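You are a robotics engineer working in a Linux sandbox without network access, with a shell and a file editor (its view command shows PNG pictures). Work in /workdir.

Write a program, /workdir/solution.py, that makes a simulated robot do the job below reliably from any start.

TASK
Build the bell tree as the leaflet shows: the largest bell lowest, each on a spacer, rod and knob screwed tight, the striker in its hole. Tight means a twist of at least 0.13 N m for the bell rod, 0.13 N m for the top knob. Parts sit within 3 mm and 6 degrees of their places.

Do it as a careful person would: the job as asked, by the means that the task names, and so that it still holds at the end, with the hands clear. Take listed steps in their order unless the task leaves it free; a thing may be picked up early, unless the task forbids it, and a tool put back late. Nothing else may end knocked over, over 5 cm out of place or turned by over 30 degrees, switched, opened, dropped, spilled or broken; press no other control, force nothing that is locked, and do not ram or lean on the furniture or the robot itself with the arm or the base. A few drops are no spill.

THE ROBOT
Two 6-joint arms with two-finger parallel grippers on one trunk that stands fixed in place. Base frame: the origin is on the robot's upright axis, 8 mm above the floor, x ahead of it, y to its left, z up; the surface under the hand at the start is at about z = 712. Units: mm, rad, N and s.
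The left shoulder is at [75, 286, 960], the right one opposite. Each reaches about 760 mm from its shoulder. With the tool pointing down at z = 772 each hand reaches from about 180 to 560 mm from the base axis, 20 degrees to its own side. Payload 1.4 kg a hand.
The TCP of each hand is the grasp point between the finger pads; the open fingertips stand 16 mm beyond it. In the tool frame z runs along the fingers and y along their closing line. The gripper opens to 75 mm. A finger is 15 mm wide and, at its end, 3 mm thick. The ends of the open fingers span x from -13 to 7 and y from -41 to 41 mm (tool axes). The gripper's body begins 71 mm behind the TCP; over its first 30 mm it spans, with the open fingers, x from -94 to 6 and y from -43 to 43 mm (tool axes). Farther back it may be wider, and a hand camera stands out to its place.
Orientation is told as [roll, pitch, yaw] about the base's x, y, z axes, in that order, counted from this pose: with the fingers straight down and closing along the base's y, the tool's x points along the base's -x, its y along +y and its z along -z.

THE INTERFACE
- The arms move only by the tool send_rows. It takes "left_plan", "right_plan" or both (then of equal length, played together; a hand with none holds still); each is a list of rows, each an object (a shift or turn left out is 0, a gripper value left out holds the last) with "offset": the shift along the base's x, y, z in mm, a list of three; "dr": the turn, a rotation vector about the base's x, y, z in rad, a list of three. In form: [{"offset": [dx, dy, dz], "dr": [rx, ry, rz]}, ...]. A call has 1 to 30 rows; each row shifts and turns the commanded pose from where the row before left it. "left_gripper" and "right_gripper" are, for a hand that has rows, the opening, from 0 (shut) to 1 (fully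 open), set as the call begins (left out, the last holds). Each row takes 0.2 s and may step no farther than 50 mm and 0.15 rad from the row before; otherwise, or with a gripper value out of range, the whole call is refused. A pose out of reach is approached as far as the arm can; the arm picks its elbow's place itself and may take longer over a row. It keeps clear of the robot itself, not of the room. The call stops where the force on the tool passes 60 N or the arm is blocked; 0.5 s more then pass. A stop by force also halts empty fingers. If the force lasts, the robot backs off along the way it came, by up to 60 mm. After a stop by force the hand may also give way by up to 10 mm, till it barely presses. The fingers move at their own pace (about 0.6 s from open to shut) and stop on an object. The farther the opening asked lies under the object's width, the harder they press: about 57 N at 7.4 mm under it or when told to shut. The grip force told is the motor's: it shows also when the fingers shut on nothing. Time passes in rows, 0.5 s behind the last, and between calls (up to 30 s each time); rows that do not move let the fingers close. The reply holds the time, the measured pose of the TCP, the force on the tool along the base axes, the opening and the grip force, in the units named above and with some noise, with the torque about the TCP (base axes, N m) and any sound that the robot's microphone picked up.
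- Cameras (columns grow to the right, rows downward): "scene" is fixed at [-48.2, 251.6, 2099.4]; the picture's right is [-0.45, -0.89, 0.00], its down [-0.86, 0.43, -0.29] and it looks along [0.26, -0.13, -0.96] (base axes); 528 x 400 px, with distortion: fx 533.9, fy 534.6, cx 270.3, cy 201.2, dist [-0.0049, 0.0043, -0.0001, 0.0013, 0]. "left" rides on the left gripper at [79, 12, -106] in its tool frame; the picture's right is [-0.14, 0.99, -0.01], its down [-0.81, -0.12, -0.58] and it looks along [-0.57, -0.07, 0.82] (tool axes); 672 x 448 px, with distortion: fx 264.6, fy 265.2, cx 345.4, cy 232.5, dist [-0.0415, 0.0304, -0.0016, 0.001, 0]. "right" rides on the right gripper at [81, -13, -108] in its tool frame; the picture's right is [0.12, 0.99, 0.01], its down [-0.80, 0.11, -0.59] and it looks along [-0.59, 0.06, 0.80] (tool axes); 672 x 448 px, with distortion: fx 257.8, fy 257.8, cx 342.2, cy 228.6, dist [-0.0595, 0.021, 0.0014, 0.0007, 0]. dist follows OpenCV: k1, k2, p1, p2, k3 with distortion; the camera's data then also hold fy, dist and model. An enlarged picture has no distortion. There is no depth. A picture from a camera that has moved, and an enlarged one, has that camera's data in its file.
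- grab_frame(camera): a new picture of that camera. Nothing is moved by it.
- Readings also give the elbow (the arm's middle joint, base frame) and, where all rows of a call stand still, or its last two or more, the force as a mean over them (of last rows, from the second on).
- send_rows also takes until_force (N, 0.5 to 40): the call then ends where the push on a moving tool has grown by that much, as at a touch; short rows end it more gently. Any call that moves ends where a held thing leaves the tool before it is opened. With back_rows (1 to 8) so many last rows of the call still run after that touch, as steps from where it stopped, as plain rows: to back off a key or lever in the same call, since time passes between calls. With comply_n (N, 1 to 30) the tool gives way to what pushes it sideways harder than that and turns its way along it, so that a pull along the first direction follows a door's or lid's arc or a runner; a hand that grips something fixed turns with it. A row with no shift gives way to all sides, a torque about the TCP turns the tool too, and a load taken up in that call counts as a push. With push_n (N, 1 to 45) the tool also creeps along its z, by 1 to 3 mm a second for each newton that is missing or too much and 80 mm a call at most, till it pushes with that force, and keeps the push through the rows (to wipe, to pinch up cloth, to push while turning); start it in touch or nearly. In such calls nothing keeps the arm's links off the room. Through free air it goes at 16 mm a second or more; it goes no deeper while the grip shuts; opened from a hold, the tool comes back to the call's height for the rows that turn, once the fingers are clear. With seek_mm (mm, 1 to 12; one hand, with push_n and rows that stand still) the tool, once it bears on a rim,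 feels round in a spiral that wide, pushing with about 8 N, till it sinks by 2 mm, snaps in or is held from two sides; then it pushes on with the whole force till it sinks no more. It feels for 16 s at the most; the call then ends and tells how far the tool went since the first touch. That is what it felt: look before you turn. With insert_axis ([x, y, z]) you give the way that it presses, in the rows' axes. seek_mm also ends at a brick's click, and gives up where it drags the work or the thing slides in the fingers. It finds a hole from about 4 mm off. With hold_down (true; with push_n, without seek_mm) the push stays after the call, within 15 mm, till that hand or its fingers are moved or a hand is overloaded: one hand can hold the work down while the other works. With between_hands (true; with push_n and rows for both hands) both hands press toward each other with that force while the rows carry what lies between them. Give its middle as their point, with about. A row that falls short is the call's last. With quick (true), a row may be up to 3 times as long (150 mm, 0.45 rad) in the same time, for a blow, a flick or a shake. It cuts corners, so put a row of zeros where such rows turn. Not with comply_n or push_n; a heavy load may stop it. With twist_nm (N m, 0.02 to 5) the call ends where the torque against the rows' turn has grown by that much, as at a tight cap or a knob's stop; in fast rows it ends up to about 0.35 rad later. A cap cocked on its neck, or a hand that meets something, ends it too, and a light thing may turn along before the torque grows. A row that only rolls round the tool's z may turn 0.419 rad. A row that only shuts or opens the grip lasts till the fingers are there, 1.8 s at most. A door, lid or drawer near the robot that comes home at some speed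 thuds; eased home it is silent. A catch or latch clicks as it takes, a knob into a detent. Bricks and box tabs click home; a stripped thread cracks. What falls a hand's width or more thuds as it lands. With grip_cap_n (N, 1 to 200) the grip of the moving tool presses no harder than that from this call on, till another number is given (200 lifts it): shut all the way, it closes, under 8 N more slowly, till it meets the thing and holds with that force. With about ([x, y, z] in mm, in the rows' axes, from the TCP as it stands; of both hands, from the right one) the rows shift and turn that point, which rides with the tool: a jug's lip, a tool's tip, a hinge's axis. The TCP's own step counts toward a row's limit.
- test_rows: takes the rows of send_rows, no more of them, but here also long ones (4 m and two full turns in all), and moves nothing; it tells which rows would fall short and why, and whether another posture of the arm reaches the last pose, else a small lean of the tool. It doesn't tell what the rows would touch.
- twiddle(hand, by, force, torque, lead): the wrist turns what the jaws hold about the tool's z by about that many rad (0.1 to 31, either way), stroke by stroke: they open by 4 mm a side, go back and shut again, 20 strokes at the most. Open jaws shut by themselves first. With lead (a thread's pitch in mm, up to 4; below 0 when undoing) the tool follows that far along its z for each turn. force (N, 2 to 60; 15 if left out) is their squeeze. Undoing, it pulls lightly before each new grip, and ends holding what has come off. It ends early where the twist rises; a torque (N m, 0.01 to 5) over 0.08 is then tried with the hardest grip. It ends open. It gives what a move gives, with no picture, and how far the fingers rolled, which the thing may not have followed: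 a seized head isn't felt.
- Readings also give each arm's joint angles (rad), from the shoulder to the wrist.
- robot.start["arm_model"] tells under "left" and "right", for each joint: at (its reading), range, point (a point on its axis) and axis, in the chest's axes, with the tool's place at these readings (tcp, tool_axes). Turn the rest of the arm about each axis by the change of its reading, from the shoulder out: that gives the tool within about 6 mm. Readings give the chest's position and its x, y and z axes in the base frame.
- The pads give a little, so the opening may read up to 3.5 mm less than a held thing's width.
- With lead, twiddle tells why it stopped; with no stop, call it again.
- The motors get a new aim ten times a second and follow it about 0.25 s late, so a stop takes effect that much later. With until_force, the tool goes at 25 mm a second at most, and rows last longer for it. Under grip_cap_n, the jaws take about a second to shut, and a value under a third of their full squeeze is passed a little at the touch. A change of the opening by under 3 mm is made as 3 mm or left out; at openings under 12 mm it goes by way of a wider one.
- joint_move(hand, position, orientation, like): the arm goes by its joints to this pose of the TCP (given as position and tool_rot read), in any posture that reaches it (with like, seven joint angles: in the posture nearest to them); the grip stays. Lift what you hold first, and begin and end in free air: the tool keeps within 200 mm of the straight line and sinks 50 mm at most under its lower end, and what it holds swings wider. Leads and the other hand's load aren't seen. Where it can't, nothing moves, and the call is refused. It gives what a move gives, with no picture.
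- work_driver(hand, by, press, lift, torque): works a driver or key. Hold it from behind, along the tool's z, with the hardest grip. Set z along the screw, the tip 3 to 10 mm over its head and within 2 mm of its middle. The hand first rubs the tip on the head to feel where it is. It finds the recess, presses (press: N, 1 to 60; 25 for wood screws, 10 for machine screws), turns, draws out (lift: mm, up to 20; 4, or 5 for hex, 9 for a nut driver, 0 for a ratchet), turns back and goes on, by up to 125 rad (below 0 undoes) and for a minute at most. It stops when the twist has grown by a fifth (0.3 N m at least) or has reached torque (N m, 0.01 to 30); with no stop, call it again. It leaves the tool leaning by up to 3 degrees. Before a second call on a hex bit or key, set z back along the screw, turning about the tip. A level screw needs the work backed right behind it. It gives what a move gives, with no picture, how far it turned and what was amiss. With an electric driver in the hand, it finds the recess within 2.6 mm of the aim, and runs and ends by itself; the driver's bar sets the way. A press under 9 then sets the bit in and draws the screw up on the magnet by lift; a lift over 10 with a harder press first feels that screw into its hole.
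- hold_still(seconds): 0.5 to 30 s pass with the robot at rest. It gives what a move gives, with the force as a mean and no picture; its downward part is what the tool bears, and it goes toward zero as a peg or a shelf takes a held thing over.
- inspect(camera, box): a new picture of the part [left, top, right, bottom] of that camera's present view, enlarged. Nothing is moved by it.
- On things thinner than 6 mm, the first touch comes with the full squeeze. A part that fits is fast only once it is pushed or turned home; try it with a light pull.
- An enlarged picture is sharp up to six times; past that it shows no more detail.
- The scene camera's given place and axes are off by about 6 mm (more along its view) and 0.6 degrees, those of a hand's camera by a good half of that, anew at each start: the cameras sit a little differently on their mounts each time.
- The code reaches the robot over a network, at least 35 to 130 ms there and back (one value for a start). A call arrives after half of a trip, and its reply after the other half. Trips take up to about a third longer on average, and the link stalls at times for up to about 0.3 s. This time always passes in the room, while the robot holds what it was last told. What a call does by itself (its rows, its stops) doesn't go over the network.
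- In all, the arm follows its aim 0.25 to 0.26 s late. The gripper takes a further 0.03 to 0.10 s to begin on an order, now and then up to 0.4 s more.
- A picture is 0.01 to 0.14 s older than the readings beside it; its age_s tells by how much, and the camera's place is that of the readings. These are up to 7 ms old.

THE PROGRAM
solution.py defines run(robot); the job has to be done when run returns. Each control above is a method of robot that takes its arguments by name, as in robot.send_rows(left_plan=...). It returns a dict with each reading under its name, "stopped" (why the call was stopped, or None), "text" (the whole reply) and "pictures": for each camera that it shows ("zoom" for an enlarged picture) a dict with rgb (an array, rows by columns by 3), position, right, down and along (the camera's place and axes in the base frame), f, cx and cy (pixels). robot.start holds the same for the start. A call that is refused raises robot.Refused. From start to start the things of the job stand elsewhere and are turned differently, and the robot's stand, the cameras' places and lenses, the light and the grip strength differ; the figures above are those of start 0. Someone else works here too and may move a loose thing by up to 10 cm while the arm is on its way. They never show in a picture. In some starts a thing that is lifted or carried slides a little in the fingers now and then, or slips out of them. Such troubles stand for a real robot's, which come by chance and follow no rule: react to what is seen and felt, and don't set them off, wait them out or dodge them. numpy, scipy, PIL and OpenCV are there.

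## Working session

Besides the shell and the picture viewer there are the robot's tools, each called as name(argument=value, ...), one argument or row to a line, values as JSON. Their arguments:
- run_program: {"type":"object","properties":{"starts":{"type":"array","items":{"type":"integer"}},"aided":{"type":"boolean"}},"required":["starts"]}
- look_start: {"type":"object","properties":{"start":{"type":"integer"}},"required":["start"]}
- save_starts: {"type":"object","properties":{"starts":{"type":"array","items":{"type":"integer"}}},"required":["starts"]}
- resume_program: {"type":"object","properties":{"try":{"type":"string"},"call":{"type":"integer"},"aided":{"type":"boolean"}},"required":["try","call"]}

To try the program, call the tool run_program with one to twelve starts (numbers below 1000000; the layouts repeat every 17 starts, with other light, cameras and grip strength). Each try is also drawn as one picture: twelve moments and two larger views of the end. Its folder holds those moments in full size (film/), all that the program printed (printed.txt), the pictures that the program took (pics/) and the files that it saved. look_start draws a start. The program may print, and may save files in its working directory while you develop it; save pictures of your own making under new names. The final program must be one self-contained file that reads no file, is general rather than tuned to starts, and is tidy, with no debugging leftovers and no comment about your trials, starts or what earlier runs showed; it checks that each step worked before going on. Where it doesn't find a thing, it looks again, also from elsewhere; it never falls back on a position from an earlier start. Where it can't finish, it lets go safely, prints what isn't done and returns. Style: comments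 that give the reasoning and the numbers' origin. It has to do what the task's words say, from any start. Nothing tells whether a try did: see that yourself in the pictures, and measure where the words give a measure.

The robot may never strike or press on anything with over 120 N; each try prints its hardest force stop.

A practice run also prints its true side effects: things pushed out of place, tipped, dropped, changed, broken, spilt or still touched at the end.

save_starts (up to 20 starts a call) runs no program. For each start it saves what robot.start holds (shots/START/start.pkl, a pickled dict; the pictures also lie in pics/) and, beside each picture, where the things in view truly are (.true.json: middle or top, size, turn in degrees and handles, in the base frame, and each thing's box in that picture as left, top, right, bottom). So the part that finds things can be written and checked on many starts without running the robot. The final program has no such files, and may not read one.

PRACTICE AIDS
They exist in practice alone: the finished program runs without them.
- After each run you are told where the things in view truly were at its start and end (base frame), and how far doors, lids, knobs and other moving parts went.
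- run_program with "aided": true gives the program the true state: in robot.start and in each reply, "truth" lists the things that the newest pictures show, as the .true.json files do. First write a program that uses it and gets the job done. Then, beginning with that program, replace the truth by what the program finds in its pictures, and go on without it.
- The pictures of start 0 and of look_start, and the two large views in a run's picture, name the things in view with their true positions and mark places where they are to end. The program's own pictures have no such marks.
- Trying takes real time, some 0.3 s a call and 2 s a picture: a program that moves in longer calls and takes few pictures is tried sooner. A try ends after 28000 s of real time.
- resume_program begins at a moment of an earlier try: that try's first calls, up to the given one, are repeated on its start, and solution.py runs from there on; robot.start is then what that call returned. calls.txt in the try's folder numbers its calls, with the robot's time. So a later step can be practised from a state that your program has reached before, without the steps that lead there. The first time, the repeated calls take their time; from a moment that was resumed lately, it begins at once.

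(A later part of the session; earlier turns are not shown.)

```bash
cd /workdir && ls && wc -l src/*.py dev/*.py tools/*
```

```text
__pycache__
core.py
dev
lib0.py
my
pics
runs
shots
solution.py
src
start0
tools
   160 src/a_geom.py
    77 src/b_view.py
   207 src/c_calib.py
   328 src/d_shape.py
   158 src/e_survey.py
   269 src/f_arm.py
   229 src/g_find.py
   200 src/h_hands.py
   183 src/i_build.py
    54 dev/common.py
     7 dev/e1.py
    11 dev/e2.py
    24 dev/e3.py
    21 dev/e4.py
    20 dev/e5.py
     7 dev/e6.py
     3 tools/build.sh
    43 tools/design.py
    26 tools/fit.py
    34 tools/k2.py
    14 tools/mont.py
     7 tools/off.py
     7 tools/offw.py
    17 tools/overview.py
    29 tools/prof.py
    27 tools/reach.py
    56 tools/sfm.py
    24 tools/stats.py
    24 tools/t_a.py
    41 tools/t_b.py
     7 tools/t_c.py
    16 tools/t_cal.py
    14 tools/t_f.py
    10 tools/t_g.py
    14 tools/t_ortho.py
    15 tools/t_surv.py
  2383 total
```

```bash
cd /workdir && cat src/a_geom.py src/b_view.py
```

```text
import functools
import itertools

import cv2
import numpy as np
from scipy import ndimage, sparse
from scipy.optimize import least_squares
from scipy.spatial.distance import cdist
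from scipy.spatial.transform import Rotation

UP = np.array([0.0, 0.0, 1.0])
HANDS = ("left", "right")


class Trouble(Exception):
    """A step did not work; the text tells what was seen or felt."""


class OutOfReach(Trouble):
    """An arm could not take a pose; it has touched nothing."""


# ------------------------------------------------------------------ geometry
# Poses are 4 x 4 matrices, lengths mm, angles rad.

def unit(v):
    v = np.asarray(v, float)
    return v / np.maximum(np.linalg.norm(v, axis=-1, keepdims=True), 1e-12)


def norm(v):
    return np.linalg.norm(v, axis=-1)


def angle(a, b):
    return np.arccos(np.clip(np.sum(unit(a) * unit(b), axis=-1), -1, 1))


def turn(vector):
    return Rotation.from_rotvec(vector).as_matrix()


def turn_vector(matrix):
    return Rotation.from_matrix(matrix).as_rotvec()


def turn_onto(a, b):
    """The least turn that takes direction a to direction b."""
    return turn(unit(np.cross(a, b) + [1e-9, 0, 0]) * angle(a, b))


def pose(rotation=np.eye(3), place=(0, 0, 0)):
    shape = np.broadcast_shapes(np.shape(rotation)[:-2], np.shape(place)[:-1])
    result = np.zeros(shape + (4, 4))
    result[..., :3, :3], result[..., :3, 3], result[..., 3, 3] = rotation, place, 1
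    return result


def shifted(frame, by):
    return pose(place=by) @ frame


def turned(frame, vector, about):
    rotation = turn(vector)
    return pose(rotation, about - rotation @ about) @ frame


def apply(frame, points):
    points = np.asarray(points, float)
    if points.ndim == 1:
        return frame[..., :3, :3] @ points + frame[..., :3, 3]
    return points @ np.swapaxes(frame[..., :3, :3], -1, -2) + frame[..., None, :3, 3]


def straight(start, end, step, step_angle=0.1):
    """Poses on the straight way from start (left out) to end."""
    shift = end[:3, 3] - start[:3, 3]
    spin = turn_vector(end[:3, :3] @ start[:3, :3].T)
    count = int(max(1, np.ceil(norm(shift) / step), np.ceil(norm(spin) / step_angle)))
    share = np.arange(1, count + 1)[:, None] / count
    return pose(turn(share * spin) @ start[:3, :3], start[:3, 3] + share * shift)


inverse = np.linalg.inv


# ---------------------------------------------------------------- kinematics
# Link lengths and joint ranges are those of robot.start["arm_model"]. The six angles here are: swing about the
# upright, shoulder, elbow, wrist pitch, wrist side tilt (0 in the middle) and roll.

ARM_FOOT = {"left": np.array([60.0, 300.0, 960.0]), "right": np.array([60.0, -300.0, 960.0])}
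SHOULDER_OUT, UPPER_ARM, FOREARM, ELBOW_CRANK, WRIST_LINK = 20.0, 264.0, 252.25, 0.2402, 74.0
WRIST_TO_TCP = np.array([44.0, 0.0, 166.3])
JOINT_RANGE = np.array([[-2.5, -1.53, 0.45, -1.535, -1.3, -2.059], [2.5, 2.05, 3.05, 1.535, 1.3, 2.059]])


def forward(hand, q):
    """Tool pose, and each joint's point and axis, for joint angles q[..., 6]."""
    q = np.asarray(q, float)
    zero = np.zeros_like(q[..., 0])
    out = np.stack([np.cos(q[..., 0]), np.sin(q[..., 0]), zero], -1)
    side = np.cross(UP, out)

    def leaning(by):
        return np.sin(by)[..., None] * out + np.cos(by)[..., None] * UP

    shoulder = ARM_FOOT[hand] + SHOULDER_OUT * out
    elbow = shoulder + UPPER_ARM * leaning(q[..., 1])
    pitch = elbow + FOREARM * leaning(q[..., 1] + q[..., 2] - ELBOW_CRANK)
    link = leaning(q[..., 1] + q[..., 2] + q[..., 3])
    wrist = pitch + WRIST_LINK * link
    across = np.cross(side, link)
    tilt, roll = q[..., 4, None], q[..., 5, None]
    z = np.cos(tilt) * link - np.sin(tilt) * side
    x = np.cos(roll) * across + np.sin(roll) * np.cross(z, across)
    rotation = np.stack([x, np.cross(z, x), z], -1)
    points = np.stack([shoulder - SHOULDER_OUT * out, shoulder, elbow, pitch, wrist, wrist], -2)
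    axes = np.stack([0 * out + UP, side, side, side, across, z], -2)
    return pose(rotation, wrist + rotation @ WRIST_TO_TCP), points, axes


def joint_angles(hand, tool):
    """Joint angles (elbow up) for tool poses; out of reach the elbow comes out straight, which is out of range."""
    rotation = tool[..., :3, :3]
    x, z = rotation[..., 0], rotation[..., 2]
    wrist = tool[..., :3, 3] - rotation @ WRIST_TO_TCP - ARM_FOOT[hand]
    out = unit(wrist * [1, 1, 0])
    side = np.cross(UP, out)
    lean = np.arctan2(np.sum(z * out, -1), z[..., 2]) % (2 * np.pi)
    r = norm(wrist[..., :2]) - SHOULDER_OUT - WRIST_LINK * np.sin(lean)
    h = wrist[..., 2] - WRIST_LINK * np.cos(lean)
    bend = np.arccos(np.clip((r * r + h * h - UPPER_ARM ** 2 - FOREARM ** 2) / (2 * UPPER_ARM * FOREARM), -1, 1))
    shoulder = np.arctan2(r, h) - np.arctan2(FOREARM * np.sin(bend), UPPER_ARM + FOREARM * np.cos(bend))
    across = np.cos(lean)[..., None] * out - np.sin(lean)[..., None] * UP
    return np.stack([np.arctan2(out[..., 1], out[..., 0]), shoulder, bend + ELBOW_CRANK,
                     lean - shoulder - bend - ELBOW_CRANK, -np.arcsin(np.clip(np.sum(z * side, -1), -1, 1)),
                     np.arctan2(np.sum(x * np.cross(z, across), -1), np.sum(x * across, -1))], -1)


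def joint_room(q):
    """How far the joint nearest to an end of its range is from it."""
    return np.minimum(q - JOINT_RANGE[0], JOINT_RANGE[1] - q).min(-1)


# The gripper in tool axes, from the task's figures and as the other hand's camera sees it. A finger is a wedge;
# each row is z, the x of its back and its thickness there. Its front, toward the camera, is straight at x = 7.
FINGER_SECTIONS = [(16, -4, 3), (0, -20, 5), (-12, -32, 7.5), (-38, -64, 17), (-52, -96, 20), (-71, -96, 20)]
FINGER_FRONT = 7.0


def box_corners(*spans):
    return np.array(list(itertools.product(*spans)), float)


def gripper_pieces(opening):
    """Corners of convex pieces that make up the fingers, the gripper's body and the wrist."""
    pieces = [np.vstack([box_corners((FINGER_FRONT, back), side * (opening / 2 + np.array([0, thick])), [z])
                         for z, back, thick in pair])
              for side in (-1, 1) for pair in zip(FINGER_SECTIONS, FINGER_SECTIONS[1:])]
    return pieces + [box_corners((-94, 7), (-46, 46), (-82, -58)), box_corners((-92, -13), (-31, 31), (-195, -82))]


# ------------------------------------------------------------------ pictures

class View:
    """A picture with its lens data and the pose of its camera (x right, y down, z along the view)."""

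    def __init__(self, picture):
        self.rgb = np.asarray(picture["rgb"])
        self.focal = np.array([picture["f"], picture.get("fy", picture["f"])], float)
        self.centre = np.array([picture["cx"], picture["cy"]]) - 0.5      # cx and cy count from the first pixel's corner
        self.dist = np.array(picture.get("dist", np.zeros(5)), float)
        self.size = np.array(self.rgb.shape[1::-1])
        axes = np.column_stack([picture["right"], picture["down"], picture["along"]])
        self.frame = pose(Rotation.from_matrix(axes).as_matrix(), picture["position"])
        # Filled in by the arm that took the picture:
        self.hand = self.joints = self.play = self.tool = self.opening = None

    @property
    def place(self):
        return self.frame[:3, 3]

    def tones(self):
        """The colours with the dark ones spread out, so that black and brown parts show their edges too."""
        return 16 * np.sqrt(self.rgb.astype(np.float32) + 10)

    def noise(self):
        """The slope of the tones that the camera's grain alone seldom reaches."""
        return 0.25 + 3 * np.median(norm(np.diff(cv2.GaussianBlur(self.tones, (0, 0), 1.3)[::4], axis=1)))

    def local(self, points):
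        return (np.asarray(points, float) - self.place) @ self.frame[:3, :3]

    def project(self, points):
        local = self.local(points)
        depth = np.maximum(local[..., 2], 1e-3)
        x, y = local[..., 0] / depth, local[..., 1] / depth
        # The lens polynomial only holds within the picture; far outside it must not fold points back in.
        x, y = np.clip(x, -3, 3), np.clip(y, -3, 3)
        r2 = np.minimum(x * x + y * y, 4)
        k1, k2, p1, p2, k3 = self.dist
        gain = 1 + r2 * (k1 + r2 * (k2 + r2 * k3))
        return self.centre + self.focal * np.stack([x * gain + 2 * p1 * x * y + p2 * (r2 + 2 * x * x),
                                                    y * gain + p1 * (r2 + 2 * y * y) + 2 * p2 * x * y], -1)

    def sights(self, pixels):
        """Lines of sight in the camera's axes, scaled to depth 1."""
        matrix = np.array([[self.focal[0], 0, self.centre[0]], [0, self.focal[1], self.centre[1]], [0, 0, 1]])
        flat = cv2.undistortPointsIter(np.asarray(pixels, float).reshape(-1, 1, 2), matrix, self.dist, None, None,
                                       (cv2.TERM_CRITERIA_COUNT, 20, 0)).reshape(-1, 2)
        return np.column_stack([flat, np.ones(len(flat))])

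    def rays(self, pixels):
        return unit(self.sights(pixels) @ self.frame[:3, :3].T)

    def inside(self, pixels, border=0):
        return np.all((pixels >= border) & (pixels <= self.size - 1 - border), axis=-1)

    def pixels_per_mm(self, point):
        return self.focal[0] / np.maximum(self.local(point)[..., 2], 1)


def sample(image, pixels):
    """Image values at pixels[rows, columns, 2], interpolated."""
    return cv2.remap(image, np.asarray(pixels, np.float32), None, cv2.INTER_LINEAR, borderMode=cv2.BORDER_REPLICATE)


def nearest_to_lines(starts, directions, groups=None):
    """For each group of lines, the point nearest to them all."""
    groups = np.zeros(len(starts), int) if groups is None else groups
    across = np.eye(3) - directions[:, :, None] * directions[:, None, :]
    matrix, target = np.zeros((groups.max() + 1, 3, 3)), np.zeros((groups.max() + 1, 3, 1))
    np.add.at(matrix, groups, across)
    np.add.at(target, groups, across @ starts[:, :, None])
    return np.linalg.solve(matrix + 1e-9 * np.eye(3), target)[:, :, 0]
```

```bash
cd /workdir && cat src/f_arm.py
```

```text
# ----------------------------------------------------------- the arms' moves

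def finger_balls():
    """Balls (x, y from the pad, z, radius) that fill a finger, small and close together toward its tip."""
    levels, backs, thicknesses = np.array(FINGER_SECTIONS[::-1], float).T
    balls = []
    for z in (14.4, 10, 5, -1, -8, -17, -27, -38, -49, -61):
        back, r = np.interp(z, levels, backs), np.interp(z, levels, thicknesses) / 2
        count = int(np.ceil((FINGER_FRONT - back) / (1.5 * r + 3))) + (z > 12)
        balls += [(x, r, z, r) for x in np.linspace(FINGER_FRONT - r, back + r, count)]
    return np.array(balls)


FINGER_BALLS = finger_balls()
BODY_BALLS = np.array([(x, y, -70, 14) for x in np.linspace(-82, -6, 5) for y in np.linspace(-36, 36, 5)]
                      + [(-46, 0, z, 36) for z in range(-100, -190, -22)] + [(-82, 0, -92, 18)])
CAMERA_RADIUS = 20.0
JOINT_LEVER = np.array([450, 450, 380, 240, 180, 110])      # mm that the hand's far corners move for a radian
JOINT_STIFFNESS = np.array([80, 80, 80, 10, 10, 10])        # N m for a radian, from the joints' lag under known loads
FREE_WAY = 14.0             # room kept on the way: the soft joints trail and sag by up to a centimetre
ROW_SHIFT, ROW_TURN = 45.0, 0.14    # a little under the limits of a row
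FULL_OPENING = 75.0


def tool_rotation(yaw, tilt, roll=0.0):
    """Fingers down, then tilted away from the camera's side (which lowers the camera), then turned about z."""
    angles = np.stack(np.broadcast_arrays(roll, -np.asarray(tilt), yaw), -1)
    matrices = Rotation.from_euler("xyz", angles.reshape(-1, 3)).as_matrix()
    return matrices.reshape(angles.shape[:-1] + (3, 3)) * [-1, 1, -1]


class Arm:
    """One arm, moved and read in true poses."""

    def __init__(self, robot, hand, room):
        self.robot, self.hand, self.room = robot, hand, room
        self.side = 1 if hand == "left" else -1
        self.model = ArmModel(hand, robot.start)
        self.lens = robot.start["pictures"][hand]
        self.random = np.random.default_rng(0)
        self.other = self.load = None       # the other arm; the held thing, in tool axes
        self.rest = pose(tool_rotation(0.6 * self.side, 0.4), (300, 370 * self.side, 1040))
        self.joints, self.play = np.zeros(6), 0.0
        self.trim = np.zeros(6)             # by how much the joints' aims lead, to make up for load and friction
        self.read(robot.start)
        self.aim = self.reading

    def read(self, reply):
        roll, pitch, yaw = reply[self.hand + "_tool_rot"]
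        self.reading = pose(tool_rotation(yaw, -pitch, roll), reply[self.hand + "_position"])
        self.follow(joint_angles(self.hand, self.reading))
        self.opening = reply[self.hand + "_opening"]
        self.force = np.array(reply[self.hand + "_contact_force"])
        self.moment = np.array(reply[self.hand + "_moment"])

    def follow(self, joints):
        self.play = np.clip(self.play + (joints[0] - self.joints[0]) / SWING_PLAY, -1, 1)
        self.joints = joints

    @property
    def tool(self):
        return self.model.true_pose(self.joints, self.play)

    def send(self, aims, opening=None, **options):
        """Command these poses (as the motors read them), one for each row."""
        if opening is not None:
            options[self.hand + "_gripper"] = float(np.clip(opening / FULL_OPENING, 0, 1))
        steps = [step for before, aim in zip([self.aim] + aims, aims) for step in straight(before, aim, ROW_SHIFT, ROW_TURN)]
        for first in range(0, len(steps), 30):
            some = steps[first:first + 30]
            rows = [{"offset": (step[:3, 3] - before[:3, 3]).tolist(), "dr": turn_vector(step[:3, :3] @ before[:3, :3].T).tolist()}
                    for before, step in zip([self.aim] + some, some)]
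            reply = self.robot.send_rows(**{self.hand + "_plan": rows}, **options)
            self.read(reply)
            short = [line for line in reply["text"].splitlines() if "out of reach" in line or "commanded pose" in line]
            # After a call that is cut short, the next rows count from where the hand has got to.
            self.aim = self.reading if reply["stopped"] or short else some[-1]
            if self.load is not None and self.opening < self.load.width - 4:
                name, self.load, self.trim = self.load.shape.name, None, np.zeros(6)
                raise Trouble(f"the {name} has slipped out of the fingers")
            if reply["stopped"] or short:
                raise (Trouble if reply["stopped"] else OutOfReach)(f"the {self.hand} arm stopped: {reply['stopped'] or short[0]}")

    def balls(self, joints, opening, load=None):
        """Middles [pose, ball, 3] and radii of balls that fill the arm, its camera and its load."""
        tool, points, axes = forward(self.hand, joints + self.model.joint_error(joints, 0.0))
        camera = apply(self.model.mount(), [0, 0, -8])
        rows = [FINGER_BALLS * [1, side, 1, 1] + [0, side * opening / 2, 0, 0] for side in (-1, 1)]
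        rows += [BODY_BALLS, [(*camera, CAMERA_RADIUS)], np.linspace((*camera, 8), (-13, 0, -120, 8), 8)]
        if load is not None:
            count = int(load.height / 10)
            rows += [np.linspace((*load.foot, 7), (*load.top, 7), count), [(*(load.foot + 10 * load.axis), load.radius + 1)]]
        rows = np.vstack(rows)
        links = np.concatenate([np.linspace(points[:, 2], points[:, 3], 7, axis=1),      # forearm; the wrist's motor
                                np.linspace(points[:, 3], points[:, 4], 3, axis=1) - 62 * axes[:, 4, None]], 1)
        middles = np.concatenate([apply(tool, rows[:, :3]), links], 1)
        return apply(self.model.foot(), middles), np.r_[rows[:, 3], [45.0] * links.shape[1]]

    def bulk(self, joints=None):
        """Middles of balls of 60 mm radius that hold the whole arm, for the other one to keep off."""
        tool, points, axes = forward(self.hand, self.joints if joints is None else joints)
        hand = apply(tool, [(-15, 0, -30), (-50, 0, -65), (-44, 0, -115), (45, 0, -105)])
        return np.vstack([hand, points[4], points[4] - 50 * axes[4], np.linspace(points[1], points[2], 6),
                          np.linspace(points[2], points[3], 6)])

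    def gaps(self, middles, radii, other, ignore=()):
        flat = middles.reshape(-1, 3)
        gaps = np.minimum(self.room.distance(flat, ignore), cdist(flat, other).min(1) - 60)
        return gaps.reshape(len(middles), -1) - radii

    def clearance(self, joints):
        """For each row of joint angles, the least distance between the arm with its load and anything else."""
        return self.gaps(*self.balls(np.atleast_2d(joints), self.opening, self.load), self.other.bulk()).min(1)

    def elbow_room(self, joints, opening, ignore):
        """The like for slow work at a thing, with the other arm at rest. Room counts in full at the fingertips,
        which the camera guides, and less at the thick parts far from them."""
        middles, radii = self.balls(np.atleast_2d(joints), opening)
        gaps = self.gaps(middles, radii, self.other.bulk(self.other.model.read_joints(self.other.rest)), ignore)
        return (gaps / np.interp(radii, (2, 20), (1, 2.5))).min(1)

    def way_to(self, goal, detour=0):
        """Corners of a free way through joint space: two trees grow toward each other, then corners are cut."""
        margin = min(FREE_WAY, *(self.clearance([self.joints, goal]) - 1))

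        def free_part(start, end):
            way = np.linspace(start, end, int(norm((end - start) * JOINT_LEVER) / 14) + 2)
            good = (self.clearance(way) >= margin) & (self.wrist_reach(way) > 60)
            return way[:max(1, len(way) if good.all() else good.argmin() - 1)]

        trees = [[[self.joints]], [[goal]]]
        for attempt in range(detour, 400):
            spread = min(attempt, 15) * 15 / JOINT_LEVER
            via = self.joints + self.random.random() * (goal - self.joints) + spread * self.random.normal(size=6)
            via = np.clip(via, JOINT_RANGE[0] + 0.03, JOINT_RANGE[1] - 0.03) if attempt else via
            for tree in trees:
                branch = min(tree, key=lambda b: norm((b[-1] - via) * JOINT_LEVER))
                tree.append(branch + [free_part(branch[-1], via)[-1]])
            if np.allclose(trees[0][-1][-1], trees[1][-1][-1]):
                corners, way = trees[0][-1] + trees[1][-1][-2::-1], [0]
                while way[-1] < len(corners) - 1:
                    way.append(next((k for k in range(len(corners) - 1, way[-1] + 1, -1)
                                     if np.allclose(free_part(corners[way[-1]], corners[k])[-1], corners[k])), way[-1] + 1))
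                return [corners[k] for k in way]
        raise Trouble(f"the {self.hand} arm finds no free way")

    def wrist_reach(self, joints):
        """How far the wrist is out from the swing axis; close to it a pose no longer tells the swing."""
        _, points, axes = forward(self.hand, joints)
        return np.sum((points[..., 4, :] - points[..., 0, :]) * np.cross(axes[..., 1, :], UP), -1)

    def reachable(self, tools):
        """Joint angles for true tool poses, and the room that these leave to the ends of their ranges."""
        joints = self.model.read_joints(tools)
        straight_elbow = joint_angles(self.hand, inverse(self.model.foot()) @ tools)[..., 2] < ELBOW_CRANK + 0.01
        return joints, np.where(straight_elbow | (self.wrist_reach(joints) < 90), -1, joint_room(joints))

    def travel(self, tool, opening=None):
        """Go to a true pose by a free way, easing in and out of each stretch."""
        goal = self.model.read_joints(tool)
        self.opening = max(self.opening, opening or 0)
        for attempt in range(4):
            corners, aims = self.way_to(goal, detour=3 * attempt), []
            for start, end in zip(corners, corners[1:]):
                count = int(norm((end - start) * np.maximum(JOINT_LEVER, 260)) / 30) + 2
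                share = (1 - np.cos(np.linspace(0, np.pi, count + 1)[1:, None])) / 2
                aims += self.aims_for(start + share * (end - start))
                self.follow(start)
            try:
                return self.send(aims + aims[-1:], opening)
            except OutOfReach:      # the arm keeps clear of the robot by itself, which the planned way didn't know of
                if attempt == 3:
                    raise

    def aims_for(self, joints):
        return list(forward(self.hand, np.clip(joints + self.trim, JOINT_RANGE[0] + 0.02, JOINT_RANGE[1] - 0.02))[0])

    def lead(self, joints, point, force, moment=np.zeros(3)):
        """The joints are springs: by this much their aims lead where a point of the tool exerts a force and a moment."""
        tool, points, axes = forward(self.hand, joints)
        levers = np.cross(axes, apply(tool, point)[..., None, :] - points) / 1000
        return (np.sum(levers * np.asarray(force)[..., None, :], -1) + axes @ moment) / JOINT_STIFFNESS

    def line(self, tool, step=15.0, **options):
        """Go straight to a true pose."""
        aims = self.aims_for(self.model.read_joints(straight(self.tool, tool, step, step / 200)))
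        return self.send(aims + aims[-1:], **options)

    def settle(self, tool, sideways, height, point, tries=6):
        """Load and friction leave the joints off their aims: trim these till a point of the tool is within limits."""
        goal = self.model.read_joints(tool)
        for _ in range(tries):
            miss = apply(tool, point) - apply(self.tool, point)
            missing = goal - self.model.read_joints(self.tool)
            if norm(miss[:2]) < sideways and abs(miss[2]) < height and np.abs(missing).max() < 0.015:
                return True
            self.trim = np.clip(self.trim + 0.7 * missing, -0.07, 0.07)
            self.send(self.aims_for(np.array([goal, goal])))
        return False

    def set_opening(self, opening, **options):
        self.send([self.aim] * 4, opening, **options)

    # The hand's camera.

    def outlook(self, tool=None):
        """The geometry of a picture taken now, or from this tool pose, without taking it."""
        view = View(self.lens)
        view.tool, view.opening = self.tool if tool is None else tool, self.opening
        view.frame = view.tool @ self.model.mount()
        return view

    def taken(self, picture):
        view = View(picture)
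        self.follow(joint_angles(self.hand, view.frame @ inverse(self.model.told_mount)))
        self.model.register(view, self.play)
        view.opening = self.opening
        return view

    def picture(self):
        return self.taken(self.robot.grab_frame(camera=self.hand)["pictures"][self.hand])

    def zoom(self, points, margin):
        """An enlarged picture that holds these points and so many mm around them; up to six times it is sharp."""
        view, points = self.outlook(), np.atleast_2d(points)
        around = view.project(points[:, None] + margin * np.vstack([np.eye(3), -np.eye(3), unit(box_corners(*[(-1, 1)] * 3))]))
        low, high = np.clip(around.min((0, 1)), 0, view.size), np.clip(around.max((0, 1)), 0, view.size)
        size = view.size * np.clip(((high - low) / view.size).max(), 1 / 6, 1)
        corner = np.clip((low + high - size) / 2, 0, view.size - size)
        box = np.r_[corner, corner + size].tolist()
        return self.taken(self.robot.inspect(camera=self.hand, box=box)["pictures"]["zoom"])

    def distance(self, points):
        """Below 0 in the gripper, so that it can stand among the things that hide others from the other camera."""
        local = (points - self.tool[:3, 3]) @ self.tool[:3, :3]
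        return np.where(within_gripper(local, self.opening) | within_gripper(local - [0, 0, 2], self.opening + 2), -1, 1)

    def sees(self, points, margin, tool=None):
        """Whether points and so many mm around them are in the picture, and not behind a hand or a thing."""
        view, points = self.outlook(tool), np.atleast_2d(points)
        around = (points[:, None] + margin * np.vstack([np.eye(3), -np.eye(3)])).reshape(-1, 3)
        near_hand = view.place + unit(around - view.place)[:, None] * np.arange(40, 170, 2.5)[:, None]
        sights = np.linspace(view.place, points + 35 * unit(view.place - points), 60).reshape(-1, 3)
        middles, radii = self.other.balls(self.other.joints[None], self.other.opening)
        return bool(view.inside(view.project(around)).all() and view.local(points)[:, 2].min() > 60
                    and not within_gripper((near_hand - view.tool[:3, 3]) @ view.tool[:3, :3], self.opening).any()
                    and self.room.distance(sights).min() > 3 and (cdist(sights, middles[0]) - radii).min() > margin)

    def viewpoint(self, points, slopes, distances, wanted):
        """A free tool pose, near the present one, from which the camera sees these points. slopes is the range of
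        the angle to the upright; wanted tells of directions toward the camera which of them will do."""
        count, view, middle = 3000, self.outlook(), np.atleast_2d(points).mean(0)
        slope, around = self.random.uniform(*slopes, count), self.random.uniform(0, 2 * np.pi, count)
        toward = np.column_stack([np.sin(slope) * np.cos(around), np.sin(slope) * np.sin(around), np.cos(slope)])
        sight = view.rays([view.size * [0.5, 0.24]])[0] @ view.tool[:3, :3]     # amid the part that no finger hides
        rotations = (turn(toward * self.random.uniform(-np.pi, np.pi, (count, 1)))
                     @ turn(unit(np.cross(toward, sight)) * angle(sight, -toward)[:, None]))
        eyes = middle + toward * self.random.uniform(*distances, (count, 1))
        tools = pose(rotations, eyes - rotations @ self.model.mount()[:3, 3])
        joints, room = self.reachable(tools)
        good = (room > 0.08) & wanted(toward)
        order = np.nonzero(good)[0][np.argsort(norm((joints[good] - self.joints) * JOINT_LEVER))]
        for some in np.array_split(order, len(order) // 20 + 1) if len(order) else ():
            for k in some[self.clearance(joints[some]) > FREE_WAY + 4]:
                if self.sees(points, 16, tools[k]):
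                    return tools[k]
        return None
```

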